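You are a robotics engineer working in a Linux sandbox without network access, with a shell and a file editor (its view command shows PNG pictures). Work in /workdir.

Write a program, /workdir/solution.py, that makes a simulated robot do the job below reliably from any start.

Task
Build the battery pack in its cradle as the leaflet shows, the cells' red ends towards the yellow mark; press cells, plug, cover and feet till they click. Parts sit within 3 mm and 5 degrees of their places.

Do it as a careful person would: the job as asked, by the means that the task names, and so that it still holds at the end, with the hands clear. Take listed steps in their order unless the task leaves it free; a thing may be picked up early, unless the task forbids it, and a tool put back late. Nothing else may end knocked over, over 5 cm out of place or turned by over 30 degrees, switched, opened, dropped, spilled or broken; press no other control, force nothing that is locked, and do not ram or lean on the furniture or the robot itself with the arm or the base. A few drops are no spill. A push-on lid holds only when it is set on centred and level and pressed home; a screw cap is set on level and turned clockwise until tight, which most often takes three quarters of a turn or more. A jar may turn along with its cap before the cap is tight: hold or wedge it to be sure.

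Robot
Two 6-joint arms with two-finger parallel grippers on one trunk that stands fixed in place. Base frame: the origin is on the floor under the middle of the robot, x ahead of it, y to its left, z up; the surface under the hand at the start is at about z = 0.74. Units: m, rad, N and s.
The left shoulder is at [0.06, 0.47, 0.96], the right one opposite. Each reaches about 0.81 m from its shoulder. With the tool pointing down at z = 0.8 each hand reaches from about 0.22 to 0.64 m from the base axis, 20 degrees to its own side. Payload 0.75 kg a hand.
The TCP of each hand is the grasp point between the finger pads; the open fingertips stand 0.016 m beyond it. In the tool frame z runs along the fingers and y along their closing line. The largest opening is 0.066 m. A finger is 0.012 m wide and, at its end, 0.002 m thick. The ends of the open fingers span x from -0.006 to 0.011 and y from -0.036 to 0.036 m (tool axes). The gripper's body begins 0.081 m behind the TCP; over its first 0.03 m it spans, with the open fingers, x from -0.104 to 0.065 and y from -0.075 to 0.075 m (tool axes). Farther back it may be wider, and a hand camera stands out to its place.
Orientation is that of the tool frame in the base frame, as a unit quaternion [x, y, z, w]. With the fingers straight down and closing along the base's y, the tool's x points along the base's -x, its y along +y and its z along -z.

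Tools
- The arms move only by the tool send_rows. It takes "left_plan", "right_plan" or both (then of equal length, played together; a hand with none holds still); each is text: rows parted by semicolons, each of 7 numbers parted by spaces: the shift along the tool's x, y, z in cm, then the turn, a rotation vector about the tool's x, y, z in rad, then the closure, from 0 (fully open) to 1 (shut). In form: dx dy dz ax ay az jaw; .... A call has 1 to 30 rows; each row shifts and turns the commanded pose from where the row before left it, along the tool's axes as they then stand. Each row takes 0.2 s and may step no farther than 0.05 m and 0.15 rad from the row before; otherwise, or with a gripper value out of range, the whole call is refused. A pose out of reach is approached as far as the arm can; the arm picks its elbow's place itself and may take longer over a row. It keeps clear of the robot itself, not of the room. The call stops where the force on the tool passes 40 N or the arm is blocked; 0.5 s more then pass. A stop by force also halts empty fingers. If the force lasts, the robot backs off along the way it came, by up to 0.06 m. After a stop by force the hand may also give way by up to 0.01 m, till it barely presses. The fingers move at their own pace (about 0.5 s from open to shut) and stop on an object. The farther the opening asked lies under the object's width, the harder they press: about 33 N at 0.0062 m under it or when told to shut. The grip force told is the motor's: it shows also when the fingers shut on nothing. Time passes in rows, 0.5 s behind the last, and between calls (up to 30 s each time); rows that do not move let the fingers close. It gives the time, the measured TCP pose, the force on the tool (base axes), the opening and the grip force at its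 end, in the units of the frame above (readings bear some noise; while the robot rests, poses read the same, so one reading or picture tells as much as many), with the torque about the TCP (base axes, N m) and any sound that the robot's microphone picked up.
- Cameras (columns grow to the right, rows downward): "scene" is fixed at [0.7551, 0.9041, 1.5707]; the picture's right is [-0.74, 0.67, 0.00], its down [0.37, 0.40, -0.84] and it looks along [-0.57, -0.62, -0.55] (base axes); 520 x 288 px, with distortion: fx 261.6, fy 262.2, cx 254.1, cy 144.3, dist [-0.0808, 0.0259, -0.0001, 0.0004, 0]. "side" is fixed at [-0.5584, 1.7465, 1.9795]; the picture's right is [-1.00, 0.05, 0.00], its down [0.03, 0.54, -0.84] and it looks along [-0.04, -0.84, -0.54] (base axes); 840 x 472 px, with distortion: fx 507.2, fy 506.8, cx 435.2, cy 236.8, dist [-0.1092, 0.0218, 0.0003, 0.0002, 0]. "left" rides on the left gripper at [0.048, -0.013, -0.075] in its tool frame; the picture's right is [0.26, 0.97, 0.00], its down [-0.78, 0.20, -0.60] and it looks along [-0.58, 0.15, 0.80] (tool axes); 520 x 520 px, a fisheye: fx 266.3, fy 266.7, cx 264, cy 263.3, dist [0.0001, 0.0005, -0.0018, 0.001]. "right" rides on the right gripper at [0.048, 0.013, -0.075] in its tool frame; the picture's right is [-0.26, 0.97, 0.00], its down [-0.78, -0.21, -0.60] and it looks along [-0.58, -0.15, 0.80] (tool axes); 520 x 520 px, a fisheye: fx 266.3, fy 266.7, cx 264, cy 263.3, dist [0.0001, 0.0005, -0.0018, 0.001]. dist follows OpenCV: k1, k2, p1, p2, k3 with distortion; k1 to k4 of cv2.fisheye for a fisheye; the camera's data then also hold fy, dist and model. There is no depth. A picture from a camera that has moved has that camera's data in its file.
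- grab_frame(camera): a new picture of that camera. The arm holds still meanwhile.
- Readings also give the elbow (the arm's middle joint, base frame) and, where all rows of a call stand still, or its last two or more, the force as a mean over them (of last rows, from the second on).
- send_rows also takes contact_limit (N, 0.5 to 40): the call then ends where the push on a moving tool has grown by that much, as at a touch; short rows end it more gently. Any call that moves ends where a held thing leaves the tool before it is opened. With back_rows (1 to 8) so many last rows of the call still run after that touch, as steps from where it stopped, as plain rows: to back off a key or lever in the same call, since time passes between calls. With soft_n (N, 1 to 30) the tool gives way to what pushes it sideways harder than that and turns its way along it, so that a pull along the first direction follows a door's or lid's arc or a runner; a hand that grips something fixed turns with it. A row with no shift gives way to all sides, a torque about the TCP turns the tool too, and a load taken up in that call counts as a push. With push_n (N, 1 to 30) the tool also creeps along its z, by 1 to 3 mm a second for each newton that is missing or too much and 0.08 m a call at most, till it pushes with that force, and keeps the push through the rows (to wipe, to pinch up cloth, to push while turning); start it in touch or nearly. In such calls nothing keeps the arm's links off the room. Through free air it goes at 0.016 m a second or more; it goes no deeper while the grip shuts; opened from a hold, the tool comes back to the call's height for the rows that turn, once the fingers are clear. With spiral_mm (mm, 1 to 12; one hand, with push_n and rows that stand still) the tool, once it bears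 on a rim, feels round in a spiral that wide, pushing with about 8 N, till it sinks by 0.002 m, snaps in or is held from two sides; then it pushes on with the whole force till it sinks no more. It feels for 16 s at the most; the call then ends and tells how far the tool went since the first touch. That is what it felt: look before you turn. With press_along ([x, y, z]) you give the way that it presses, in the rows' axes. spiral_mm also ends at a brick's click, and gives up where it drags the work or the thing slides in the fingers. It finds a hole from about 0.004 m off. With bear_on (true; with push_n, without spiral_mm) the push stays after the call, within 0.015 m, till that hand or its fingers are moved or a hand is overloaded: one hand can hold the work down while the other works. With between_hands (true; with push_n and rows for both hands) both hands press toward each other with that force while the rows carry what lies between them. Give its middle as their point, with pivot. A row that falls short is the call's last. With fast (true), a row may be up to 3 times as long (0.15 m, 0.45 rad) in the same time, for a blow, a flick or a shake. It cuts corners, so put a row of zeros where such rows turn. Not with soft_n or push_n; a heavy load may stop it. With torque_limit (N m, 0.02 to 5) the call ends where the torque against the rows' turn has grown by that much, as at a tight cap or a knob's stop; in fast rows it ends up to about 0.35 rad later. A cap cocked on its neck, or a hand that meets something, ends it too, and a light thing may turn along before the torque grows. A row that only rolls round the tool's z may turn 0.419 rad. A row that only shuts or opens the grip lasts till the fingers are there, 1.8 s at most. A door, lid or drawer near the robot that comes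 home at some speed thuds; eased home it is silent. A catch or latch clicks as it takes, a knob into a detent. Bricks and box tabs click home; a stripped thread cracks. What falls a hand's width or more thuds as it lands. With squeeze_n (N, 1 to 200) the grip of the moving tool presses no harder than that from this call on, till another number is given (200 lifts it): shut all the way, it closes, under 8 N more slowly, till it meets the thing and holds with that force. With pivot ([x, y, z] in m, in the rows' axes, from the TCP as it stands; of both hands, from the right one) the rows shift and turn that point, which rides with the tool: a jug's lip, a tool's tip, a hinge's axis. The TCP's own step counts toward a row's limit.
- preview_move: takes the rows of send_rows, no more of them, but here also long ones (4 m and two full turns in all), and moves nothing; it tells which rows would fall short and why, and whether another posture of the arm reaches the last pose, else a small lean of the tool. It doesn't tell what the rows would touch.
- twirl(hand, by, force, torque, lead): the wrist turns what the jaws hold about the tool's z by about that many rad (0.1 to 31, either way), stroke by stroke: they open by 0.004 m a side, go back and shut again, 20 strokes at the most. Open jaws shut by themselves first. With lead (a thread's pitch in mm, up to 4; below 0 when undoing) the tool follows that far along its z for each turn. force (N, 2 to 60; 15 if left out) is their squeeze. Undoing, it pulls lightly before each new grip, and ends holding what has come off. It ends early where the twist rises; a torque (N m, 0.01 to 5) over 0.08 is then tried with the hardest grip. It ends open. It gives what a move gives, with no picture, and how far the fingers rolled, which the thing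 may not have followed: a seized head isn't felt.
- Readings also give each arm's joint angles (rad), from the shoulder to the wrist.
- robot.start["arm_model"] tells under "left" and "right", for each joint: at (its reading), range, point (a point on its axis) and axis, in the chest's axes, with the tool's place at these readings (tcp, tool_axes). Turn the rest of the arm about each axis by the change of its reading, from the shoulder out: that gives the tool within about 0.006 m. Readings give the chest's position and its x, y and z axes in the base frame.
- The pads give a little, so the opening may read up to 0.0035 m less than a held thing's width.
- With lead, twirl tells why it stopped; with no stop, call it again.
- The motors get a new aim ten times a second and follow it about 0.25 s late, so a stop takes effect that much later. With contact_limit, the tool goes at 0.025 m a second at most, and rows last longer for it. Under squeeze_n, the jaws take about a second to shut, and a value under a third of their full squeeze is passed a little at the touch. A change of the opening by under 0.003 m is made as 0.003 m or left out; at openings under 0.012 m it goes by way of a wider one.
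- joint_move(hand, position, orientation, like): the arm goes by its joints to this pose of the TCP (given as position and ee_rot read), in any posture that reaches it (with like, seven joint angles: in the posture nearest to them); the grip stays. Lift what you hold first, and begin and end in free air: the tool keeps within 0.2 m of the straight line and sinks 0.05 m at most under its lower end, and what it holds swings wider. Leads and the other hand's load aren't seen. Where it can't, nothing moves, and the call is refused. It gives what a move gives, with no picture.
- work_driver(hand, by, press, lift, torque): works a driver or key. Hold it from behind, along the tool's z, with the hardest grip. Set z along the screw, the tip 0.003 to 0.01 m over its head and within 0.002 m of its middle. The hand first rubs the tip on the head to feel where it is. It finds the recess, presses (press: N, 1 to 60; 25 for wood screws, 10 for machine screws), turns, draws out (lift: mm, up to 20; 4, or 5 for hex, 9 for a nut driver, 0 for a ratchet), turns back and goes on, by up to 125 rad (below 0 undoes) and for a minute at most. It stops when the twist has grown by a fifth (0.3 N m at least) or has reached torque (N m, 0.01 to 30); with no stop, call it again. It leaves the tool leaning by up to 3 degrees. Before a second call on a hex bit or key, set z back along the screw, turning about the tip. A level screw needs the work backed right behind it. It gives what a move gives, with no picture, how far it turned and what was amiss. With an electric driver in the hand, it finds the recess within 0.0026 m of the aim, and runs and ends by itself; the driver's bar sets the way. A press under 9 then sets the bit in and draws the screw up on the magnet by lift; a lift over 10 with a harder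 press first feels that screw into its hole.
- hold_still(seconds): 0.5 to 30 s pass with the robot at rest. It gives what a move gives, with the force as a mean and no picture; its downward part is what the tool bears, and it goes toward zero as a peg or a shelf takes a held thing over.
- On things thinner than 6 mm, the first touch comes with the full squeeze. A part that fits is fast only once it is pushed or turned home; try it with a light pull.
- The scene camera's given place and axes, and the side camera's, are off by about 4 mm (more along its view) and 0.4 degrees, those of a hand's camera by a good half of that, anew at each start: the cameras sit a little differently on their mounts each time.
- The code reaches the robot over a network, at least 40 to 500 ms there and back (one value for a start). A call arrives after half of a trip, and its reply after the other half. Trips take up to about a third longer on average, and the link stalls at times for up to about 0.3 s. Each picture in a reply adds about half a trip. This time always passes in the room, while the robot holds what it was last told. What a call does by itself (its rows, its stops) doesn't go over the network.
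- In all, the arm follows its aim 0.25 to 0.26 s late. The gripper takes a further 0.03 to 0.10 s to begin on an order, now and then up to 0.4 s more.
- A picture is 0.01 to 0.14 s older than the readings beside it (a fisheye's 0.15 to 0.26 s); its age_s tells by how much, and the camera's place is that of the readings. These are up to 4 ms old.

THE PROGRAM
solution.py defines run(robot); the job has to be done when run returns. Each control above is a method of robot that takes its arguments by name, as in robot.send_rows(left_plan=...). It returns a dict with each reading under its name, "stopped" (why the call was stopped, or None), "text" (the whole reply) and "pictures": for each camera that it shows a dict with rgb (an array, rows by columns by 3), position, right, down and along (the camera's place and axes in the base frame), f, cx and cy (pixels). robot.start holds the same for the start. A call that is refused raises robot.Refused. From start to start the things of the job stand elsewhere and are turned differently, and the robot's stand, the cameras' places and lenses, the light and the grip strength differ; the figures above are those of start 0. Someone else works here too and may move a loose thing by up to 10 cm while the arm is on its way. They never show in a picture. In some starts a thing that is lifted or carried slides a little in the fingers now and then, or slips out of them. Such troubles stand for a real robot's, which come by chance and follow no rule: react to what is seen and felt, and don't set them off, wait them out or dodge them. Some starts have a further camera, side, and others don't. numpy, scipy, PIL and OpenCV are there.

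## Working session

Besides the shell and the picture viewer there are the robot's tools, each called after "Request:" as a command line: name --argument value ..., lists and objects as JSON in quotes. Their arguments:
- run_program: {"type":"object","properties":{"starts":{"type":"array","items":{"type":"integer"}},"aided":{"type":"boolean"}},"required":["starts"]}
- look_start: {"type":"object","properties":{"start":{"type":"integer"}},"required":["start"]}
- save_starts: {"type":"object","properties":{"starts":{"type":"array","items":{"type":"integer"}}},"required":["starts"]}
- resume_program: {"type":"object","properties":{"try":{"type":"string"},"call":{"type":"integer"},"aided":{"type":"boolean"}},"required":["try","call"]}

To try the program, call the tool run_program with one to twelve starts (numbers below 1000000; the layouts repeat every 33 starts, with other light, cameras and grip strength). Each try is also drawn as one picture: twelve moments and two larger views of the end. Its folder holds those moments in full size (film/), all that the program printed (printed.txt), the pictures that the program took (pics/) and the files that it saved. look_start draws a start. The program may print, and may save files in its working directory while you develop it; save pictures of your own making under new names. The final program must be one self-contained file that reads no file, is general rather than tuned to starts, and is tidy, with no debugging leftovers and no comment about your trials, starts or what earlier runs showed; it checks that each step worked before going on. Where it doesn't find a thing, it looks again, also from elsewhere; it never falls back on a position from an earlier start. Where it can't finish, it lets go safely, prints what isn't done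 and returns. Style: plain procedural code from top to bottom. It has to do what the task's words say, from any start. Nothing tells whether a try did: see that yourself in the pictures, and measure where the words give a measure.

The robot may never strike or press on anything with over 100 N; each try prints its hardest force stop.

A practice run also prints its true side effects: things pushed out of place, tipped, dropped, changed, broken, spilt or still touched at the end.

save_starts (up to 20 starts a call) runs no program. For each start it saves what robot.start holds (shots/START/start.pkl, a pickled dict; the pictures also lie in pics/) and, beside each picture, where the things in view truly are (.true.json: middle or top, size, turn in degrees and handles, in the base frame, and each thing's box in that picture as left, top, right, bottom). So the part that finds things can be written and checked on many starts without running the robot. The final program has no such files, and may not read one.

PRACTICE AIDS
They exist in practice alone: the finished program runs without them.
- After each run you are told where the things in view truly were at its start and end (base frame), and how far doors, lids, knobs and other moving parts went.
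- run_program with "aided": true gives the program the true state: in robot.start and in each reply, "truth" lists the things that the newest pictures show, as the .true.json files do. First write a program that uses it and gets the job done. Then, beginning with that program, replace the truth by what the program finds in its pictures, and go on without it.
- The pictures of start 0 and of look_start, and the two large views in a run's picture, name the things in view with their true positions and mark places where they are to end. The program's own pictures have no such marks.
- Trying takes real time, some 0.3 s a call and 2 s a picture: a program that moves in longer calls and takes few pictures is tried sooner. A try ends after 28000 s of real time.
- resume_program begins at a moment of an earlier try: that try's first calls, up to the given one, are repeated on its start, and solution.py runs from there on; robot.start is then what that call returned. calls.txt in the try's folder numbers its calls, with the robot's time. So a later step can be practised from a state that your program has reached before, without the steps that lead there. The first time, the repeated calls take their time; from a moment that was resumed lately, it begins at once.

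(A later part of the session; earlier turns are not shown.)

```bash
cd /workdir && cat src/z_run.py src/f_plan.py
```

```text
# ---------------------------------------------------------------- the job

def begin(robot):
    S.clear()
    S.update(robot=robot, reading=dict(robot.start), things=[], former=[], sightings={}, marks={}, goal={}, failed=[])
    S.update(clicks=0, slipped=False, doubt=False)
    for key in ('offsets', 'mount'):
        S[key] = {hand: np.zeros(6) for hand in HANDS}
    S['aim'] = {hand: read_pose(hand) for hand in HANDS}
    S['band'] = {hand: BAND.copy() for hand in HANDS}
    S['jaw'] = {hand: WIDEST for hand in HANDS}
    for hand in HANDS:
        anchor(hand)


def get_ready():
    """Calibrates the arms and finds the things; tells whether the cradle was found."""
    pictures = overview()
    if not find_cradle(pictures):
        return False
    S['things'] = [{'kind': 'cradle', 'pose': S['cradle'], 'placed': True}]
    survey(pictures)
    return True


def too_far(cell):
    return min(np.linalg.norm((cell['pose'][:3, 3] - shoulder(hand))[:2]) for hand in HANDS) > 0.69


def behind_pack(foot):
    x, y, _ = apply(inv(S['cradle']), foot['pose'][:3, 3])
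    return abs(x) < 0.14 and -0.045 < y < 0.07


def clear_cradle():
    """Parks the cells that lie on the cradle, and the cells and feet that the pack would put out of reach."""
    for _ in range(12):
        cells, feet = known('cell', False), known('foot', False)
        cells = list(filter(in_the_way, cells)) or list(filter(too_far, cells))
        things, seat = (cells, FAR_ROW[1]) if cells else (list(filter(behind_pack, feet)), FOOT_SEATS[0])
        if not things:
            return
        plan = plan_seating(things, [S['cradle'] @ SHELL_SEAT @ seat], park=True)
        if not np.isfinite(plan['cost']):
            look_around()
        elif take(plan):
            set_down(plan)


def bring(kind, seats):
    """Makes one move that brings a thing of that kind towards one of the seats; tells whether it found one."""
    if not known(kind, False) or kind == 'plug' and not inspect(known(kind)[0]):
        return False
    loose = known(kind, False)
    first = [thing for thing in loose if in_the_way(thing)] or loose
    plan = plan_seating(first, [seat_frame(kind) @ seat for seat in seats])
    if np.isfinite(plan['cost']) and take(plan):
        if plan['spot']:
            set_down(plan)
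        else:
            put_in(plan, seats[plan['seat']])
    return np.isfinite(plan['cost'])


def install(kind, seats):
    """Fills all the seats with things of that kind; tells whether that has worked."""
    searches = 0
    for _ in range(2 * len(seats) + 11):
        if kind != 'shell' and not install('shell', [SHELL_SEAT]):
            return False
        free = [seat for seat in seats if not any(thing['seat'] is seat for thing in known(kind, True))]
        if not free:
            return True
        if missing(kind) and (searches < 3 or not known(kind, False)):
            searches += 1
            search_closely(kind)
        if not any(fill_from_near(kind, seat) for seat in free) and not bring(kind, free):
            look_around()
    return False


STEPS = (('the shell', 'shell', [SHELL_SEAT]),
         ('the far row of cells', 'cell', FAR_ROW),
         ('the near row of cells', 'cell', NEAR_ROW),
         ('the board', 'board', [BOARD_SEAT]),
         ('the plug', 'plug', [PLUG_SEAT]),
         ('the cover', 'cover', [COVER_SEAT]),
         ('the feet', 'foot', FOOT_SEATS))


def build_pack():
    """Takes the leaflet's steps in their order; gives what is left undone."""
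    clear_cradle()
    for step, (_, kind, seats) in enumerate(STEPS):
        if not install(kind, seats):
            return [name for name, _, _ in STEPS[step:]]
    look_around()
    return [] if install('shell', [SHELL_SEAT]) else ['the pack does not lie flat in its cradle']


def run(robot):
    begin(robot)
    if not get_ready():
        print('Nothing is done: the cradle was not found.')
        return
    undone = build_pack()
    for hand in HANDS:
        go_to_rest(hand)
    if undone:
        print('Not done:', ', '.join(undone) + '.')


# ---------------------------------------------------------------- planning grasps

TIP = MM * np.array([[8.7, 0, 16.8], [0, 0, 15.4]])  # the corners of a fingertip
# Points on the hand's body, on the camera's stalk, on the bracket opposite to it and on the wrist.
BODY = MM * np.array([(x, y, z) for x in (-40, -20, 0, 20, 40) for y in np.linspace(-75, 75, 9) for z in (-78, -111)]
                     + [(x, y, z) for x in (50, 66) for y in (-26, -9, 9, 26) for z in (-64, -90)]
                     + [(x, y, z) for x, z in ((-60, -88), (-82, -81), (-104, -84), (-122, -115), (-100, -150))
                        for y in (-30, -10, 10, 30)]
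                     + [(x, y, z) for x in (-40, 0, 40) for y in (-40, 0, 40) for z in (-160, -200, -235)])


def finger_points(width):
    """Points on the fingers at that opening, in the tool frame."""
    fingers = []
    for back in (0, 2, 4, 7, 10, 14, 19, 25, 32, 40, 50, 60):
        near, far, out = 8.7 + 0.1 * back, -0.29 * back, 2 + 0.78 * back
        rim = np.array([(far, 0), (far, 2 + 0.1 * back), (near - 8, out), (near, out), (near, 0), (far, 0)])
        fingers += [(*(a + (b - a) * t), 16.3 - back) for a, b in zip(rim, rim[1:]) for t in (0, 0.33, 0.67)]
    fingers = MM * np.array(fingers) + [0, width / 2, 0]
    return np.vstack([fingers, fingers * [1, -1, 1]])


def grasp(turn, pitch, along, lowest, softness=1.0):
    """The tool in a thing's frame: turned about z and leaning between its fingers by these degrees,
    its tips so many mm along the thing and their lowest corner at that height. With a small softness (m),
    it is that corner which lies there, rather than the tips' middle."""
    R = rz(turn * DEG) @ ry(pitch * DEG) @ DOWN
    tip = TIP @ R.T
    middle = np.average(tip, 0, np.exp(-tip[:, 2] / softness))
    return pose(R, np.array([along, 0, lowest]) * MM - [*middle[:2], tip[:, 2].min()])


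def grasps(turns, pitches, alongs, lowest, softness=1.0):
    return np.array([grasp(turn, pitch, along, lowest, softness)
                     for turn in turns for pitch in pitches for along in alongs])


PITCHES = range(-42, 37, 6)
GRASPS = {
    'shell': grasps((0, 180), PITCHES, range(-75, 76, 15), 1.5),
    'cover': grasps((0, 180), PITCHES, range(-75, 76, 15), 4),
    'cell': grasps((0, 180), PITCHES, (-10, -5, 0, 5, 10), -3.2),
    'board': grasps((0, 180), PITCHES, (-30, -15, 0, 15, 30), 13),
    'plug': np.array([pose(ry(a * DEG) @ rz(turn * DEG) @ DOWN) @ shift(-0.004, 0, -0.012)
                      for a in range(-180, 180, 6) for turn in (0, 180)]
                     + [pose(ry(a * DEG) @ rz(np.pi / 2)) @ G
                        for a in (0, 90, 180, 270) for G in grasps((0, 180), PITCHES, (0,), -3)]),
    'foot': grasps((0, 180, 90, 270), PITCHES, (0,), 7),
}
SIZE = {'shell': (238, 58, 18), 'cover': (220, 58, 16), 'cell': (65, 18, 18), 'board': (124, 2, 18),
        'plug': (16, 40, 20), 'foot': (24, 14, 12)}
LEEWAY = 0.011  # by how much the fingers open beyond a thing to take it


def thickness(kind, G):
    """How thick the thing is between the fingers, for a grasp G."""
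    return SIZE[kind][np.abs(G[:3, 1]).argmax()] * MM


def widened(heights, size):
    return cv2.dilate(heights, cv2.getStructuringElement(cv2.MORPH_ELLIPSE, (size, size)))


def terrain(*but):
    """The height map, widened a little and a lot."""
    heights = height_map(*but)
    return [widened(heights, size) for size in (3, 9, 25)]


def sinking(heights, poses, points):
    """For each pose, how deep the lowest of its points lies under the map."""
    moved = (points @ poses[:, :3, :3].transpose(0, 2, 1) + poses[:, None, :3, 3] - MAP[0, 0]).astype(np.float32)
    u, v = (np.clip(moved[..., i] / MM + 0.5, 0, heights.shape[1 - i] - 1).astype(int) for i in (0, 1))
    return (heights[v, u] - moved[..., 2]).max(1)


def reach_cost(hand, poses, spare=0.003):
    """Infinite for poses with less slack than spare; grows with the tool's lean, a flat view and towards the limits."""
    wrist, room = wrist_of(hand, poses), slack(hand, poses)
    distance = np.linalg.norm(wrist, axis=1)
    heading = np.arctan2(wrist[:, 1], wrist[:, 0])
    dip = np.arctan2(-wrist[:, 2], np.hypot(wrist[:, 0], wrist[:, 1]))
    dip += np.arccos(np.clip(distance / (UPPER_ARM + FOREARM), 0, 1))
    forearm = np.stack([np.cos(heading) * np.cos(dip), np.sin(heading) * np.cos(dip), -np.sin(dip)], 1)
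    local = np.einsum('nij,ni->nj', poses[:, :3, :3], forearm)
    roll = np.abs(np.arctan2(local[:, 1], -local[:, 0]))
    lean = np.arccos(np.clip(-poses[:, 2, 2], -1, 1))
    cost = 0.6 * (lean / (30 * DEG)) ** 2 + np.clip((0.016 - room) / 0.009, 0, None) ** 2
    cost += np.clip((0.003 - room) / 0.0015, 0, None) ** 2 + np.clip((roll - 2.5) / 0.3, 0, None) ** 2
    cost += np.clip((np.abs(poses[:, 2, 1]) - np.sin(37 * DEG)) / 0.02, 0, None) ** 2  # one finger far under the other
    cost += np.clip((np.arccos(-poses[:, 2, :3] @ MOUNT[hand][:3, 2]) - 45 * DEG) / (16 * DEG), 0, None) ** 2
    good = (room > spare) & (distance > 0.24) & (local[:, 2] < 0.88) & (roll < 2.8) & (lean < 50 * DEG)
    doubtful = good & (poses[:, 0, 3] < TRUNK[0] + 0.24)
    body = BODY @ poses[doubtful][:, :3:2, :3].transpose(0, 2, 1) + poses[doubtful][:, None, :3:2, 3]
    good[doubtful] = ~(body < TRUNK).all(2).any(1)
    return np.where(good, cost, np.inf)


def touch_cost(maps, poses, width):
    """Grows with how near the gripper, at that opening, comes to anything."""
    fingers = finger_points(min(width, WIDEST))
    deep = lambda heights, points, margin, most: np.clip((sinking(heights, poses, points) + margin) / MM, 0, most)
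    return (0.8 * deep(maps[0], fingers, 0, 15) + 0.15 * deep(maps[1], fingers, 0, 15)
            + 0.4 * deep(maps[1], BODY, 0.004, 30) + 0.08 * deep(maps[2], BODY, 0.015, 30))


def variants(kind, X, rolls, either_way):
    """The poses that stand for the same place."""
    if kind == 'cell':
        return [X @ pose(rx(roll * DEG)) for roll in rolls]
    return [X, X @ pose(rz(np.pi))] if either_way and kind in ('cover', 'board', 'foot') else [X]


def stand_costs(hand, kind, places, maps, leeway, spare=0.003):
    """For each grasp, the least cost of holding the thing at one of the places, and which place that is."""
    G = GRASPS[kind]
    poses = (np.array(places)[:, None] @ G).reshape(-1, 4, 4)
    cost = reach_cost(hand, poses, spare)
    widths = np.tile([thickness(kind, g) for g in G], len(places)) if maps else []
    for width in np.unique(widths):
        chosen = np.isfinite(cost) & (widths == width)
        if chosen.any():
            cost[chosen] += touch_cost(maps, poses[chosen], width + leeway)
    cost = cost.reshape(len(places), -1)
    return cost.min(0), cost.argmin(0)


PICK_ROLLS = (0, -12, 12, -24, 24, -32, 32, -38, 38, -40, 40, -43, 43)
SEAT_ROLLS = (0, -7, 7, -14, 14, -21, 21)


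def pick_costs(kind, X, maps):
    """For each hand: the cost of each grasp on a thing at X, and the thing's pose that goes with it."""
    tips = (GRASPS[kind] @ [*TIP.mean(0), 1])[:, 0]
    off_centre = (tips / {'cell': 0.022, 'shell': 0.036 / np.sqrt(1 + len(known('cell', True)))}.get(kind, 0.045)) ** 2
    picks, places = {}, np.array(variants(kind, X, PICK_ROLLS, False))
    if kind == 'cell':  # the bench stops the lower finger early; the upper one rolls the cell towards it
        places = np.array([shift(*X[:3, 1] * -0.006 * np.sin(roll * DEG)) @ V for roll, V in zip(PICK_ROLLS, places)])
    if kind == 'shell' and X[2, 3] > TABLE + 0.003:  # no bench keeps the fingertips from reaching under it
        places = shift(z=0.002) @ places
    for hand in HANDS:
        cost, which = stand_costs(hand, kind, places, maps, LEEWAY, -0.001 if kind == 'cell' else 0.003)
        picks[hand] = cost + off_centre, places[which]
    for hand, failed in S['failed']:
        alike = np.abs(picks[hand][1] @ GRASPS[kind] - failed) @ [0.02, 0.02, 0.02, 1] < 0.015
        picks[hand][0][alike.all(1)] += 3
    return picks


def put_costs(kind, places, maps, weight=1.0):
    costs = {hand: stand_costs(hand, kind, places, maps, 0.003) for hand in HANDS}
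    return {hand: (weight * cost, np.array(places)[which]) for hand, (cost, which) in costs.items()}


def best_move(kind, picks, puts):
    """The cheapest way to take a thing from one place to the other with one grasp."""
    hand = min(HANDS, key=lambda hand: (picks[hand][0] + puts[hand][0]).min())
    total = picks[hand][0] + puts[hand][0]
    i = total.argmin()
    return {'cost': total[i], 'hand': hand, 'grasp': GRASPS[kind][i], 'from': picks[hand][1][i], 'to': puts[hand][1][i]}


def resting(kind, X, x, y, yaw):
    """The pose of a thing that lies like X, at that spot on the bench."""
    R = rz(yaw - yaw_of(X @ pose(rz(np.pi / 2)))) @ X[:3, :3] if kind == 'plug' else rz(yaw)
    low = 0.009 if kind == 'cell' else -(corners(SOLIDS[kind][0]) @ R.T)[:, 2].min()
    return pose(R, (x, y, TABLE + low))


def free_places(kind, heights):
    """Some hundred places on the bare bench with room for the thing and the fingers: (x, y, yaw, room) each."""
    room = cv2.distanceTransform(np.uint8(S['bare'] & (heights < MM)), cv2.DIST_L2, 3) * MM
    length, width = np.array(SIZE[kind][1::-1] if kind == 'plug' else SIZE[kind][:2]) * MM
    spots = MAP[::15, ::15].reshape(-1, 3)
    spots = spots[(np.hypot(spots[:, 0] - 0.06, np.abs(spots[:, 1]) - 0.47) < 0.66) & (room[::15, ::15].ravel() > 0.03)]
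    places = []
    for yaw in np.arange(0, 360, 15) * DEG:
        spine = np.linspace(-1, 1, 9)[:, None] * (length - width) / 2 * rz(yaw + np.pi / 2 * (kind == 'plug'))[:2, 0]
        least = sample(room, (spots[:, None, :2] + spine - MAP[0, 0, :2]) / MM).min(1) - width / 2
        places += [(x, y, yaw, margin) for (x, y, _), margin in zip(spots, least)
                   if margin > (0.012 if width > 0.05 else 0.022)]
    return np.random.default_rng(len(S['failed'])).permutation(places)[:700]


def plug_turns(kind, X):
    """The turns about its length that bring a plug one quarter nearer to standing."""
    angle = np.arctan2(X[2, 0], X[2, 2])
    if kind != 'plug' or abs(angle) < 45 * DEG:
        return []
    return [np.sign(angle) * np.pi / 2] if abs(angle) < 135 * DEG else [np.pi / 2, -np.pi / 2]


def onward_cost(kind, rest, seat_puts, maps):
    """What it costs to bring a thing on from the bench."""
    picks = pick_costs(kind, rest, maps)
    costs = [picks[hand][0][(rest @ pose(ry(turn)) @ GRASPS[kind])[:, 2, 2] < -np.cos(56 * DEG)].min()
             for turn in plug_turns(kind, rest) for hand in HANDS]
    return min(costs) + 10 if costs else best_move(kind, picks, seat_puts)['cost']


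def plan_detour(thing, picks, seat_puts, maps, turn):
    """The cheapest move to a spot on the bench, from where the thing goes on; a plug is turned on the way."""
    kind, X = thing['kind'], thing['pose'] @ pose(ry(turn))

    def judge(rest, room, maps):
        places = variants(kind, rest, (0, -12, 12, -24, 24), False)
        if turn:  # set down on its edge, a plug falls the last bit by itself
            places = [resting(kind, rest @ pose(ry(-0.2 * turn)), *rest[:2, 3], yaw_of(rest @ pose(rz(np.pi / 2))))]
        first = best_move(kind, picks, put_costs(kind, places, maps))
        then = min(onward_cost(kind, rest, seat_puts, maps), 40) if np.isfinite(first['cost']) else 0
        way = np.linalg.norm(rest[:2, 3] - X[:2, 3]) + 0.5 * np.linalg.norm(rest[:2, 3] - S['cradle'][:2, 3])
        return dict(first, cost=first['cost'] + then + 2 * way + 0.03 / room, rest=rest, room=room, spot=True)

    rough = [judge(resting(kind, X, x, y, yaw), room, None) for x, y, yaw, room in free_places(kind, maps[0])]
    fine = [judge(plan['rest'], plan['room'], maps) for plan in sorted(rough, key=lambda plan: plan['cost'])[:25]]
    return min(fine, key=lambda plan: plan['cost'], default={'cost': np.inf})


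def plan_seating(things, seats, park=False):
    """The best next move that brings one of the things towards one of the seats, or off the cradle."""
    kind = things[0]['kind']
    maps = terrain(*filter(in_the_way, things))
    weight = 2.5 if kind == 'shell' else 1.5
    puts = [put_costs(kind, variants(kind, seat, SEAT_ROLLS, True), maps, weight) for seat in seats]
    plans, starts = [], []
    for thing in things:
        picks = pick_costs(kind, thing['pose'], terrain(thing))
        starts.append((min(picks[hand][0].min() for hand in HANDS), thing, picks))
        if not park:
            plans += [dict(best_move(kind, picks, put), thing=thing, seat=i, spot=False) for i, put in enumerate(puts)]
    ease = [min(put[hand][0].min() for hand in HANDS) for put in puts]
    best = min(plans, key=lambda plan: plan['cost'] - ease[plan['seat']],
               default={'cost': np.inf, 'seat': 0, 'spot': False})
    if best['cost'] - ease[best['seat']] > 5:
        _, thing, picks = min(starts, key=lambda start: start[0])
        for turn in plug_turns(kind, thing['pose']) + [0.0]:
            if turn or best['cost'] > 12 or not best['spot']:
                detour = plan_detour(thing, picks, puts[best['seat']], terrain(thing), turn)
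                if detour['cost'] + 2 < best['cost']:
                    best = dict(detour, thing=thing, seat=best['seat'])
    return best


def cheapest(options, maps, width):
    """Of the poses for each hand, the hand and pose that cost least, with that cost."""
    best = (np.inf, None, None)
    for hand, poses in options.items():
        if len(poses):
            cost = reach_cost(hand, np.array(poses)) + touch_cost(maps, np.array(poses), width)
            best = min(best, (cost.min(), hand, poses[cost.argmin()]), key=lambda option: option[0])
    return best


# ---------------------------------------------------------------- the seats, in the shell's frame

FAR_ROW = [shift(x, 0.0145, 0.0127) for x in (-0.07, 0, 0.07)]
NEAR_ROW = [shift(x, -0.0145, 0.0127) for x in (-0.07, 0, 0.07)]
BOARD_SEAT = shift(z=0.003)
PLUG_SEAT = shift(0.1195, 0, 0.0135)
COVER_SEAT = shift(z=0.008)
FOOT_SEATS = [COVER_SEAT @ shift(x, 0, 0.0162) for x in (-0.078, 0.078)]
SHELL_SEAT = shift(-0.009)  # in the cradle's frame


def in_the_way(thing):
    """Whether a loose thing lies where the shell has to go."""
    spine = np.linspace(-1, 1, 9)[:, None] * [SOLIDS[thing['kind']][0][1] * MM, 0, 0]
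    line = apply(inv(S['cradle']) @ thing['pose'], spine)
    return (np.abs(line[:, :2]) < (0.135, 0.05)).all(1).any()
```

```bash
cd /workdir && cat src/e_find.py src/c_shapes.py
```

```text
# ---------------------------------------------------------------- finding things

# How each kind looks from above: the height of that view, then weighted patches (mm) of the colour layers.
PATTERNS = {
    'cradle': (6, [*((name, 1, (-135, 135, -38, 38)) for name in ('cream', 'green', 'red', 'yellow')),
                   ('cream', -0.3, (-135, 135, 46, 54)), ('cream', -0.3, (-135, 135, -54, -46)),
                   ('cream', -0.15, (143, 151, -38, 38)), ('cream', -0.15, (-151, -143, -38, 38))]),
    'holder': (4, [('blue', 1, (-120, 120, -44, 44))]),
    'shell': (5, [*((name, 0.7, (-108, 106, -27, 27)) for name in ('dark', 'green', 'red')),
                  ('yellow', 0.3, (112, 126, -25, 25)),
                  ('dark', -0.15, (-110, 110, 34, 42)), ('dark', -0.15, (-110, 110, -42, -34))]),
    'cover': (10, [('dark', 1, (-108, 108, -27, 27)),
                   ('dark', -0.2, (-110, 110, 38, 46)), ('dark', -0.2, (-110, 110, -46, -38)),
                   *((name, weight, (x, x + 12, -27, 27))
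                     for name, weight in (('dark', -0.15), ('yellow', -0.5)) for x in (114, -126))]),
    'cell': (10, [('green', 0.55, (-30, 19, -6, 6)), ('red', 0.45, (23, 31, -6, 6))]),
    'plug': (15, [('cream', 0.8, (-8, 8, -18, 18)), ('gold', 0.5, (-8, 8, -18, 18)),
                  ('cream', -0.25, (-26, -18, -20, 20)), ('cream', -0.25, (18, 26, -20, 20)),
                  ('cream', -0.25, (-10, 10, 28, 36)), ('cream', -0.25, (-10, 10, -36, -28))]),
    'foot': (12, [('level', 4, (-10, 10, -5, 5)),
                  ('level', -1.2, (-12, 12, 8, 11)), ('level', -1.2, (-12, 12, -11, -8)),
                  ('level', -0.8, (13, 16, -7, 7)), ('level', -0.8, (-16, -13, -7, 7)),
                  ('plain', 1, (-10, 10, -5, 5)), ('strange', -4, (-35, 35, -30, 30))]),
}
GRID = 2 * MM
BENCH_MIDDLE, BENCH_HALF = (0.5, -0.1), (0.32, 0.6)


def paint(image, places, points, value):
    """Fills the hull of the points in an image that lies on the grid of places."""
    step = places[0, 1, 0] - places[0, 0, 0]
    hull = cv2.convexHull(np.int32(np.round((points[:, :2] - places[0, 0, :2]) / step * 16)))
    cv2.fillConvexPoly(image, hull, value, cv2.LINE_8, 4)


def candidates(pictures, kind, middle, half, taken, count, level=TABLE):
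    """The best places for a thing of that kind, apart from the things taken: (score, pose) each."""
    height, patches = PATTERNS[kind]
    places = plane(middle, half, level + height * MM, GRID)
    names = sorted({name for name, _, _ in patches})
    maps, seen = evidence(pictures, places, names, taken)
    stack = np.dstack([maps[name] for name in names])
    size = int(max(np.hypot(max(np.abs(box[:2])), max(np.abs(box[2:]))) for _, _, box in patches) * MM / GRID) + 1
    stack = cv2.copyMakeBorder(stack, size, size, size, size, cv2.BORDER_CONSTANT)
    u, v = np.meshgrid(*[np.arange(-size, size + 1) * GRID / MM] * 2)
    best, angles = np.full(seen.shape, -9.0), np.zeros(seen.shape)
    for angle in np.arange(0, 360 if kind in ('shell', 'cell') else 180, 4 if size > 25 else 7.5) * DEG:
        x, y = u * np.cos(angle) + v * np.sin(angle), v * np.cos(angle) - u * np.sin(angle)
        kernel = np.zeros(u.shape + (len(names),), np.float32)
        for name, weight, (x0, x1, y0, y1) in patches:
            inside = np.clip(np.minimum.reduce([x - x0, x1 - x, y - y0, y1 - y]) * MM / GRID + 0.5, 0, 1)
            kernel[..., names.index(name)] += weight * inside / inside.sum()
        score = cv2.matchTemplate(stack, kernel, cv2.TM_CCORR)
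        angles[score > best] = angle
        best = np.maximum(best, score)
    found = []
    for _ in range(count):
        at = np.unravel_index(best.argmax(), best.shape)
        X = lying(*places[at][:2], level, angles[at])
        found.append((best[at], X))
        paint(best, places, apply(X, corners(np.add(SOLIDS[kind][0], [-5, 5] * 3))), -9)
    return found


def best_views(pictures, points, count):
    """The pictures that show the point, or all the points, from nearest."""
    points = np.atleast_2d(points)
    views = [picture for picture in pictures
             if sample(picture['free'], pixels(picture, apply(inv(eye(picture)), points))).min() > 0.99]
    return sorted(views, key=lambda picture: np.linalg.norm(eye(picture)[:3, 3] - points.mean(0)))[:count]


def upright(X):
    """A cell's pose, rolled so that its y is level."""
    y = unit(np.cross([0, 0, 1], X[:3, 0]))
    return pose(np.stack([X[:3, 0], y, np.cross(X[:3, 0], y)], 1), X[:3, 3])


def refit(pictures, kind, start, across, height, lean, boxes, radii=(7, 5, 3, 2, 2)):
    """Fits a thing that rests near start; the numbers are how far off that may be."""
    up = np.abs(start[2, :3]) > 0.7
    spread = np.r_[np.where(up, height, across), np.where(up, 12 * across, lean)]
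    if kind == 'cell':
        spread[3] = 1e-5
    result = fit(pictures, SHAPES[kind], start, spread, boxes, radii, 1.2 if kind == 'foot' else 3.0)
    if kind == 'cell':
        result['pose'] = upright(result['pose'])
    return result


def refit_askew(pictures, kind, start, boxes):
    """Fits a thing that may lie higher than start, and lean either way along its length."""
    lean = 0.25 if kind == 'cell' else 0.07
    starts = [shift(z=height) @ start @ pose(ry(turn))
              for height, turn in ((0, 0), (0.006, 0), (0.003, lean), (0.003, -lean))]
    results = [refit(pictures, kind, X, 0.004, 0.005, 0.2, boxes, (9, 7, 5, 3, 2, 2)) for X in starts]
    return max(results, key=lambda result: result['count'])


def clearly_better(usual, other):
    return other if other['count'] > 1.15 * usual['count'] + 3 else usual


def comb_score(picture, X):
    """How well the stripes that the picture shows lie where a plug at X has its comb."""
    score = 0.0
    y = np.linspace(-18.8, 18.8, 48, endpoint=False)
    lines = ([(8 * s, z, s, 0) for s in (1, -1) for z in (-7, -5, 0, 3, 6)]
             + [(x, 10 * s, 0, s) for s in (1, -1) for x in (-6, -3, 4, 6)])
    viewer = apply(inv(X), eye(picture)[:3, 3])
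    for x, z, *normal in lines:
        at = pixels(picture, apply(inv(eye(picture)) @ X, np.c_[0 * y + x, y, 0 * y + z] * MM))
        if unit(viewer - [x * MM, 0, z * MM])[::2] @ normal > 0.3 and sample(picture['free'], at).min() > 0.99:
            blue = sample(picture['smooth'], at)[:, 2]
            stripes = abs(np.mean((blue - blue.mean()) * np.exp(2j * np.pi * y / 4.7))) / (blue.mean() + 10)
            score += (stripes - 0.008) * (1 if x > 3 and z > -2 else -1)
    return score


def plug_pose(pictures, X, boxes):
    """Fits the plug, whose length lies along X's y, and tells from its comb which side is up."""
    options = []
    for turn, height in ((0, 10), (-90, 8)):
        start = lying(*X[:2, 3], X[2, 3] + height * MM, yaw_of(X)) @ pose(ry(turn * DEG))
        results = [refit([picture], 'plug', start, 0.004, 0.0012, 0.03, boxes) for picture in pictures]
        best = max(results, key=lambda result: result['count'])
        for flip in (np.eye(3), rx(np.pi), ry(np.pi), rz(np.pi)):
            score = sum(comb_score(picture, result['pose'] @ pose(flip)) + 0.25 * result['share']
                        for picture, result in zip(pictures, results))
            options.append(dict(best, pose=best['pose'] @ pose(flip), score=score))
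    return max(options, key=lambda option: option['score'])


def find_board(pictures):
    """Finds the board in the clips along either edge of the holder, or else in the shell, once it has been there."""
    starts = [holder['pose'] @ shift(0, 0.039 * side, 0.004) for holder in known('holder') for side in (1, -1)]
    results = [refit(best_views(pictures, X[:3, 3], 3), 'board', X, 0.003, 0.001, 0.02, others()) for X in starts]
    add_things('board', [(result['share'], result['pose']) for result in results if result['share'] > 0.4])
    for shell in known('shell') if missing('board') and any(map(in_the_way, lost('board'))) else ():
        X = shell['pose'] @ BOARD_SEAT
        result = refit_askew(best_views(pictures, X[:3, 3], 4), 'board', X, others())
        add_things('board', [(1, result['pose'])] if result['share'] > 0.55 else [])


def foot_score(pictures, X):
    """Near 1 if X has an even top of about the bench's grey, a little pinker, and dark sides."""
    features = []
    for picture in best_views(pictures, apply(X, corners((-9, 9, -4.5, 4.5, 12, 12))), 4):
        at = lambda points: pixels(picture, apply(inv(eye(picture)) @ X, points))
        colour = lambda points: np.log(sample(picture['smooth'], at(points)) + 4).reshape(-1, 3)
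        top = colour(plane((0, 0), (0.009, 0.0045), 0.012, 1.5 * MM))
        ring = np.array([[0.028 * np.cos(a), 0.025 * np.sin(a), 0] for a in np.linspace(0, 2 * np.pi, 40)])
        bare = sample(layers(picture)['plain'] * picture['free'], at(ring)) > 0.5
        r, g, b = top.mean(0) - np.median(colour(ring)[bare] if bare.sum() > 3 else top, 0)
        viewer = apply(inv(X), eye(picture)[:3, 3])
        sides = [colour(np.array([side])).mean() - top.mean()
                 for side in MM * np.array([(12, 0, 6), (-12, 0, 6), (0, 7, 6), (0, -7, 6)])
                 if (viewer - side)[:2] @ unit(side[:2]) > 0.25 * viewer[2]]
        features.append([((r + b) / 2 - g - 0.011) / 0.01, (r - b - 0.006) / 0.022, (g + 0.05) / 0.09,
                         max(top.mean(1).std() - 0.025, 0) / 0.015, max(max(sides, default=-0.45) + 0.45, 0) / 0.15])
    return 1 - np.square(np.median(features, 0)).sum() / 10 if features else 0


LEAST_SCORE = {'cradle': 0.45, 'holder': 0.6, 'shell': 0.75, 'cover': 0.7, 'cell': 0.62, 'plug': 0.6, 'foot': 1.0}
MAY_LIE_HIGH = ('shell', 'cover', 'cell')
COUNT = {'holder': 1, 'shell': 1, 'cover': 1, 'cell': 6, 'board': 1, 'plug': 1, 'foot': 2}


def known(kind, placed=None):
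    return [thing for thing in S['things'] if thing['kind'] == kind and placed in (None, thing['placed'])]


def missing(kind):
    return COUNT[kind] - len(known(kind))


def lost(kind):
    """The things of that kind that are no longer seen where they were, the latest first."""
    return [thing for thing in S['former'][::-1] if thing['kind'] == kind
            and all(np.linalg.norm((thing['pose'] - one['pose'])[:3, 3]) > 0.02 for one in known(kind))]


def follow_shell():
    """Puts the things that sit in the shell where the shell is."""
    for shell in known('shell'):
        for thing in S['things']:
            if 'seat' in thing and thing is not shell:
                thing['pose'] = shell['pose'] @ thing['seat']


def seat_frame(kind):
    """The frame in which the seats for that kind are given."""
    return known('cradle' if kind == 'shell' else 'shell')[0]['pose']


def mark_placed(thing, seat):
    thing.update(seat=seat, placed=True, pose=seat_frame(thing['kind']) @ seat)
    follow_shell()


def add_things(kind, results):
    """Takes the best of the fits, each a (score, pose), for the things that are missing."""
    for _, X in sorted(results, key=lambda result: -result[0]):
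        if missing(kind) and all(np.linalg.norm((X - one['pose'])[:3, 3]) > 0.012 for one in known(kind)):
            S['things'].append({'kind': kind, 'pose': X, 'placed': False})


def find_on_bench(pictures, kind, middle, half):
    """Finds the things of that kind that lie on the bench, or not much higher."""
    flat = ('cradle', 'holder', 'shell', 'cover')
    taken = [thing for thing in S['things'] if thing['kind'] not in flat or kind in ('plug', 'foot') or
             kind != 'cell' and thing['kind'] in flat[2:]]
    taken = [thing for thing in taken if kind != 'shell' or 'seat' not in thing]
    results = []
    for score, X in candidates(pictures, kind, middle, half, taken, missing(kind) + 2 + 28 * (kind == 'foot')):
        views = best_views(pictures, X[:3, 3], 3)
        if score < LEAST_SCORE[kind] or not views:
            continue
        if kind == 'plug':
            result = plug_pose(views, X, others())
        elif kind == 'cell':
            result = refit(views, kind, X @ shift(z=0.011), 0.004, 0.004, 0.12, others())
        else:
            radii = (9, 7, 5, 3, 2, 2) if kind in flat else (4, 3, 2, 2)
            result = refit(views, kind, X, 0.005, 0.0012, 0.01, others(), radii)
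        if kind in MAY_LIE_HIGH and result['share'] < 0.75:
            result = clearly_better(result, refit_askew(views, kind, result['pose'], others()))
        if kind == 'foot':
            score = min(score - 1.7, 0) + foot_score(pictures, result['pose'])
        if result['share'] > (0.3 if kind == 'foot' else 0.4) and score > 0.5:
            results.append((score + 0.2 * result['share'], result['pose']))
    add_things(kind, results)


def find_on_top(pictures, kind, middle, half):
    """Finds the things of that kind that have come to lie on top of others."""
    red_ends = [dict(thing, kind='red end') for thing in known('cell')]
    taken = red_ends if kind == 'cell' else known('shell', False) + known('cover')
    results = []
    for level in TABLE + np.arange(8, 33, 8) * MM:
        for score, X in candidates(pictures, kind, middle, half, taken, 4 if kind == 'cell' else 1, level):
            views = best_views(pictures, X[:3, 3], 4)
            if score > LEAST_SCORE[kind] and views:
                result = refit_askew(views, kind, X @ shift(z=0.009 * (kind == 'cell')), others())
                if result['share'] > 0.55 and result['count'] > 40:
                    results.append((result['count'] * result['share'], result['pose']))
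    add_things(kind, results)


def find(pictures, kind, middle, half):
    """Adds to the known things those of that kind that are missing and show in this part of the bench."""
    if kind == 'board':
        find_board(pictures)
    elif missing(kind):
        find_on_bench(pictures, kind, middle, half)
    if missing(kind) and kind in MAY_LIE_HIGH:
        find_on_top(pictures, kind, middle, half)
    follow_shell()


# ---------------------------------------------------------------- the room on the bench

MAP = plane((0.55, -0.05), (0.4, 0.7), TABLE, MM)
COARSE = MAP[::10, ::10]
TRUNK = (0.18, 0.91)  # the robot's own trunk reaches to this x, up to this z


def open_view(picture):
    """Mask of the pixels that show bench, floor or a known thing."""
    level = cv2.GaussianBlur(np.log(picture['smooth'].mean(2) + 4), (0, 0), 1.0)
    even = np.hypot(cv2.Sobel(level, -1, 1, 0), cv2.Sobel(level, -1, 0, 1)) < 0.11
    plain = np.uint8((layers(picture)['plain'] > 0.5) & even & (picture['free'] > 0))
    labels = cv2.connectedComponents(cv2.erode(plain, np.ones((3, 3), np.uint8)), connectivity=4)[1].astype(np.float32)
    middle = plane((0.42, -0.08), (0.14, 0.45), TABLE, 0.01)
    near = np.round(pixels(picture, apply(inv(eye(picture)), middle))).astype(int)
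    near = labels[near[..., 1].clip(0, len(labels) - 1), near[..., 0].clip(0, labels.shape[1] - 1)]
    names, counts = np.unique(near[near > 0], return_counts=True)
    bench = cv2.dilate(np.uint8(np.isin(labels, names[counts > 8])), np.ones((7, 7), np.uint8))
    floor = cv2.morphologyEx(np.uint8(layers(picture)['floor'] > 0.3), cv2.MORPH_OPEN, np.ones((13, 13), np.uint8))
    mask = bench | floor | covered(picture, S['things'], 10)
    return cv2.morphologyEx(mask, cv2.MORPH_CLOSE, np.ones((5, 5), np.uint8)) * picture['free']


def map_strangers(pictures):
    """How high things that are not part of the job may stand, and where the bench is bare."""
    levels = np.arange(0, 0.27, 0.015)
    points = COARSE[None] + (levels[:, None] * [0, 0, 1])[:, None, None]
    clear, seen = np.zeros(points.shape[:3], bool), np.zeros(COARSE.shape[:2], bool)
    for picture in pictures:
        at = pixels(picture, apply(inv(eye(picture)), points))
        clear |= sample(open_view(picture), at) > 0.5
        seen |= sample(picture['free'], at[0]) > 0.99
    heights = (np.cumprod(~clear, 0).sum(0) * 0.015 * seen * (COARSE[..., 0] > 0.27)).astype(np.float32)
    depth = cv2.distanceTransform(np.uint8((heights > 0) | ~seen & (COARSE[..., 0] > 0.42)), cv2.DIST_L2, 3) * 0.01
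    wide = cv2.dilate(np.uint8(depth > 0.075), cv2.getStructuringElement(cv2.MORPH_ELLIPSE, (21, 21)))
    heights = np.minimum(heights, np.where(wide, 0.015 + 1.8 * depth, 0.135))  # wide things are leaning leaflets
    heights = cv2.dilate(heights, np.ones((3, 3), np.uint8))
    maps, shown = evidence(pictures, COARSE, ['plain'], S['things'])
    bare = seen & (heights == 0) & ((maps['plain'] > 0.5) | ~shown | clear[0] & (COARSE[..., 0] > 0.42))
    for key, image in (('strangers', heights), ('bare', bare)):
        S[key] = np.repeat(np.repeat(np.pad(image, 1, 'edge'), 10, 0), 10, 1)[15:, 15:][:MAP.shape[0], :MAP.shape[1]]


# The shell in the cradle: flat, or with a side or an end up on the stops.
SHELL_TILTS = ([np.eye(4)] + [shift(0, -0.027 * s) @ pose(rx(6 * s * DEG)) @ shift(0, 0.029 * s) for s in (1, -1)]
               + [shift(-0.11 * e) @ pose(ry(-1.6 * e * DEG)) @ shift(0.11 * e) for e in (1, -1)])


def check_shell(pictures, shell):
    """Checks from several sides whether the shell lies flat in the cradle; if it is not there, it is forgotten."""
    mark_placed(shell, SHELL_SEAT)
    X, spread = shell['pose'], [0.002, 0.002, 0.002, 0.05, 0.015, 0.012]
    views, boxes = best_views(pictures, X[:3, 3], 5), others(*known('cradle'))
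    results = [fit(views, shell_shape, X @ tilt, spread, boxes, (6, 4, 3, 2, 2)) for tilt in SHELL_TILTS]
    best = max(results, key=lambda result: result['count'])
    if best['share'] < 0.5:
        S['things'] = [thing for thing in S['things'] if thing is not shell]
    elif raised('shell', inv(X) @ best['pose']) > 0.004:
        shell.update(pose=best['pose'], placed=False, checked=True)
        follow_shell()


def survey(pictures):
    """Finds all loose things anew, the shell too if it has come out of the cradle."""
    loose = lambda thing: not thing['placed'] and 'seat' not in thing
    S['former'] = [thing for thing in S['former'] if missing(thing['kind'])] + list(filter(loose, S['things']))
    S['things'], S['doubt'] = [thing for thing in S['things'] if not loose(thing)], False
    for shell in known('shell'):
        check_shell(pictures, shell)
    for kind in COUNT:
        find(pictures, kind, BENCH_MIDDLE, BENCH_HALF)
    map_strangers(pictures)


def height_map(*but):
    """How high everything stands over the bench, but for the things given and what they hold."""
    heights = np.where(MAP[..., 0] < TRUNK[0] - 0.012, np.float32(TRUNK[1] - TABLE - 0.015), S['strangers'])
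    if any(one and one['kind'] == 'shell' for one in but):
        but += tuple(thing for thing in S['things'] if 'seat' in thing)
    boxes = [apply(thing['pose'], corners(box)) for thing in S['things'] if not any(thing is one for one in but)
             for box in SOLIDS[thing['kind']]]
    own = np.zeros_like(heights)
    for points in sorted(boxes, key=lambda points: points[:, 2].max()):
        paint(own, MAP, points, points[:, 2].max() - TABLE)
    return np.maximum(heights, own)


# ---------------------------------------------------------------- the things' shapes (mm)
# Each thing has x along its length and z up, from the middle of its underside. The shell's x points to its
# tongue, the cradle's to its mark. Cell and plug are taken from their centres: a cell's x points to its
# red end, the plug's to its comb.

# The silhouettes of the open fingers in the tool frame: ends of each edge and the way out of it.
FINGER_EDGES = [((7.5, 32.8, 16.7), (0.6, 32.4, 15.2), (0, 0, 1)), ((7.5, -33.3, 16.7), (0.6, -32.6, 15.3), (0, 0, 1)),
                ((-1.05, 32.25, 12.01), (-16.46, 36.15, -41.5), (-1, -1, 0)),
                ((-1.45, -32.28, 12.11), (-17.68, -35.61, -41.22), (-1, 1, 0)),
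                ((8.62, 34.4, 14.78), (11.53, 62.45, -21.17), (1, 1, 0.5)),
                ((8.44, -34.94, 14.76), (12.53, -63.35, -20.83), (1, -1, 0.5))]
CRADLE_TOP = TABLE + 6 * MM
# The plate's ends are left out in the middle, where the end stops could be taken for them.
PLATE_EDGES = np.vstack([*(edge((-137, 39.9 * s, 0), (137, 39.9 * s, 0), (0, s, 0), BRIGHT, 4, 5) for s in (1, -1)),
                         *(edge((137 * e, 21 * s, 0), (137 * e, 37 * s, 0), (e, 0, 0), BRIGHT, 2)
                           for s in (1, -1) for e in (1, -1))])
MARK_EDGES = np.vstack([edge((135.6, -22, 0), (135.6, 22, 0), (1, 0, 0), YELLOW),
                        *(edge((128, 21.8 * s, 0), (135.6, 21.8 * s, 0), (0, s, 0), YELLOW, 2) for s in (1, -1))])
TONGUE_EDGES = np.vstack([edge((126.7, -27, 3.7), (126.7, 27, 3.7), (1, 0, 0), YELLOW, 2),
                          *(edge((111, 27.1 * s, 3.7), (126.7, 27.1 * s, 3.7), (0, s, 0), YELLOW, 2) for s in (1, -1))])
DIVIDERS = [(np.eye(4), MM * np.array([x - 1.5, y, 0]), MM * np.array([x + 1.5, y + 19, 17.5]))
            for x in (-105, -35, 35, 105) for y in (-24, 5)]
X_FOR_Z = [2, 1, 0, 5, 4, 3, 8, 7, 6, 9, 10, 11]  # the columns of an outline, with x and z swapped


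def plate_shape(viewer):
    return PLATE_EDGES


def cradle_shape(viewer):
    return np.vstack([PLATE_EDGES, MARK_EDGES])


def holder_shape(viewer):
    return rectangle(-121.8, 121.8, -45.9, 45.9, 3, BLUE, 5, 4)


def shell_shape(viewer):
    """The silhouette and, till the cover is on, the tongue and the metal contacts that face the viewer."""
    if known('cover', True):
        return box_outline((-110, -29, 0), (110, 29, 24.2), viewer, DARK, 2)
    body = box_outline((-110, -28.9, 0), (110, 28.9, 7), viewer, DARK)
    edges = [body[body[:, 0] < 0.1095], TONGUE_EDGES]
    for x, facing in [(bay + 33.1 * end, -end) for bay in (-70, 0, 70) for end in (1, -1)]:
        if (viewer[0] - x * MM) * facing > 0.3 * viewer[2]:
            edges += [rectangle(7.4, 15, y - 3.65, y + 3.65, x, BRIGHT, 1.7)[:, X_FOR_Z] for y in (14.5, -14.5)]
    edges = np.vstack(edges)
    return edges[~hidden(edges[:, :3], viewer, DIVIDERS)]


def box_shape(low, high, colour, step):
    return lambda viewer: box_outline(low, high, viewer, colour, step)


def foot_shape(viewer):
    """The top, which is lighter than the sides and than the shade around them."""
    return rectangle(-11.5, 11.5, -6.6, 6.6, 12, BRIGHT, 1.2)


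def arc(x, first, last, outward, colour):
    angle = np.linspace(first, last, 11)[1:-1]
    c, s, none = np.cos(angle), np.sin(angle), 0 * angle
    places = np.c_[none + x, 8.9 * c, 8.9 * s] * MM
    return np.c_[places, none, -s, c, none + outward, none, none, np.tile(colour, (9, 1))]


def cell_shape(viewer):
    middle = np.arctan2(viewer[2], viewer[1])
    half = np.arccos(min(8.9 * MM / np.hypot(viewer[1], viewer[2]), 0.9))
    near, far = (middle - 0.85 * half, middle + 0.85 * half), (middle + half, middle + 2 * np.pi - half)
    edges = [arc(21.7, *near, -1, (RED - GREEN) / 2), arc(31.4, *(far if viewer[0] > 0.032 else near), 1, RED),
             arc(-32.2, *(far if viewer[0] < -0.032 else near), -1, GREEN)]
    for angle in (middle - half, middle + half):
        out = np.array([0, np.cos(angle), np.sin(angle)])
        edges += [edge(out * 8.9 + [a, 0, 0], out * 8.9 + [b, 0, 0], out, colour, 2)
                  for a, b, colour in ((-32, 20, GREEN), (23, 30, RED))]
    return np.vstack(edges)


BOARD_BOX = (-61.6, -0.9, 0.5), (61.6, 0.9, 18)
PLUG_BOX = (-8, -19.9, -9.9), (8, 19.9, 9.9)
FOOT_BOX = (-11.8, -6.9, 0.7), (11.8, 6.9, 11.4)  # within its bevels
SHAPES = {'cradle': plate_shape, 'holder': holder_shape, 'shell': shell_shape, 'foot': foot_shape, 'cell': cell_shape,
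          'cover': box_shape((-110, -29, 0), (110, 29, 16.2), DARK, 3), 'board': box_shape(*BOARD_BOX, GREEN, 2),
          'plug': box_shape(*PLUG_BOX, BRIGHT, 1.5)}
# In the fingers, a thing may be seen against any ground and in any shade.
HELD_SHAPES = {'foot': [box_shape(*FOOT_BOX, colour, 1.2) for colour in (DARK, BRIGHT)],
               'plug': [box_shape(*PLUG_BOX, colour, 1.5) for colour in (YELLOW, BRIGHT)]}
SHADED_SHAPES = {'board': [box_shape(*BOARD_BOX, EITHER, 2)], 'plug': [box_shape(*PLUG_BOX, EITHER, 1.5)]}


def mirrored(*boxes):
    """The boxes (x0, x1, y0, y1, z0, z1) and their images on the other sides of both middle lines."""
    return [(*sorted([sx * b[0], sx * b[1]]), *sorted([sy * b[2], sy * b[3]]), *b[4:])
            for b in boxes for sx in (1, -1) for sy in (1, -1)]


# What each thing takes up; the first box is its bulk, which hides what lies behind it.
SOLIDS = {
    'cradle': [(-137, 137, -40, 40, -6, 0)] + mirrored((96, 114, 30, 37, 0, 8), (119, 126, 0, 18, 0, 8)),
    'holder': [(-122, 122, -46, 46, 0, 4)] + mirrored((0, 108, 21, 28, 0, 10), (47, 56, 34, 44, 0, 10)),
    'shell': [(-110, 128, -29, 29, 0, 3)] + mirrored(
        (0, 110, 25, 29, 0, 9), (33, 37, 5, 24, 0, 18), (103, 107, 5, 24, 0, 18), (53, 66, 0, 5, 0, 14),
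        *((x - 4, x + 4, y - 1, y + 1, 0, 13) for x in (24, 46, 94) for y in (4, 24.5))),
    'cover': [(-110, 110, -29, 29, 0, 16)] + mirrored((63.5, 92.5, 0, 9.5, 0, 21)),
    'board': [(-62, 62, -1, 1, 0, 18)],
    'plug': [(-8, 8, -20, 20, -10, 10)],
    'foot': [(-12, 12, -7, 7, 0, 12)],
    'red end': [(23, 31, -6, 6, -6, 6)],
    'cell': [(-32, 32, -6.8, 6.8, -6.8, 6.8)] + [
        (x, x + 22, -w, w, -h, h) for x in (-33, -11, 11) for w, h in ((9, 3.5), (3.5, 9))],
}


def corners(box):
    return MM * np.array([[x, y, z] for x in box[:2] for y in box[2:4] for z in box[4:]])


def bulk(thing, grow=0.0):
    box = np.reshape(SOLIDS[thing['kind']][0], (3, 2)) * MM
    return thing['pose'], box[:, 0] - grow, box[:, 1] + grow


def others(*but):
    """The bulks of all known things that may hide something, but for those given."""
    but += tuple(known('holder') + known('shell') + known('cover', True))
    return [bulk(thing, MM) for thing in S['things'] if not any(thing is one for one in but)]


def raised(kind, offset):
    """By how much that change of pose raises the thing's highest corner."""
    points = corners(SOLIDS[kind][0])
    return (apply(offset, points) - points)[:, 2].max()


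def covered(picture, things, grow=2.5):
    """Mask of the pixels that the things, grown by some mm, take up."""
    mask = np.zeros(picture['rgb'].shape[:2], np.uint8)
    to_camera = inv(eye(picture))
    for thing in things:
        box = np.add(SOLIDS[thing['kind']][0], np.array([-1, 1] * 3) * (grow + 1.5 * (thing['kind'] == 'cell')))
        box[5] += 5 * (thing['kind'] == 'shell')
        cuts = np.linspace(box[0], box[1], int((box[1] - box[0]) / 40) + 2)
        for piece in zip(cuts, cuts[1:]):
            at = pixels(picture, apply(to_camera @ thing['pose'], corners([*piece, *box[2:]])))
            cv2.fillConvexPoly(mask, cv2.convexHull(np.int32(np.round(at))), 1)
    return mask > 0
```

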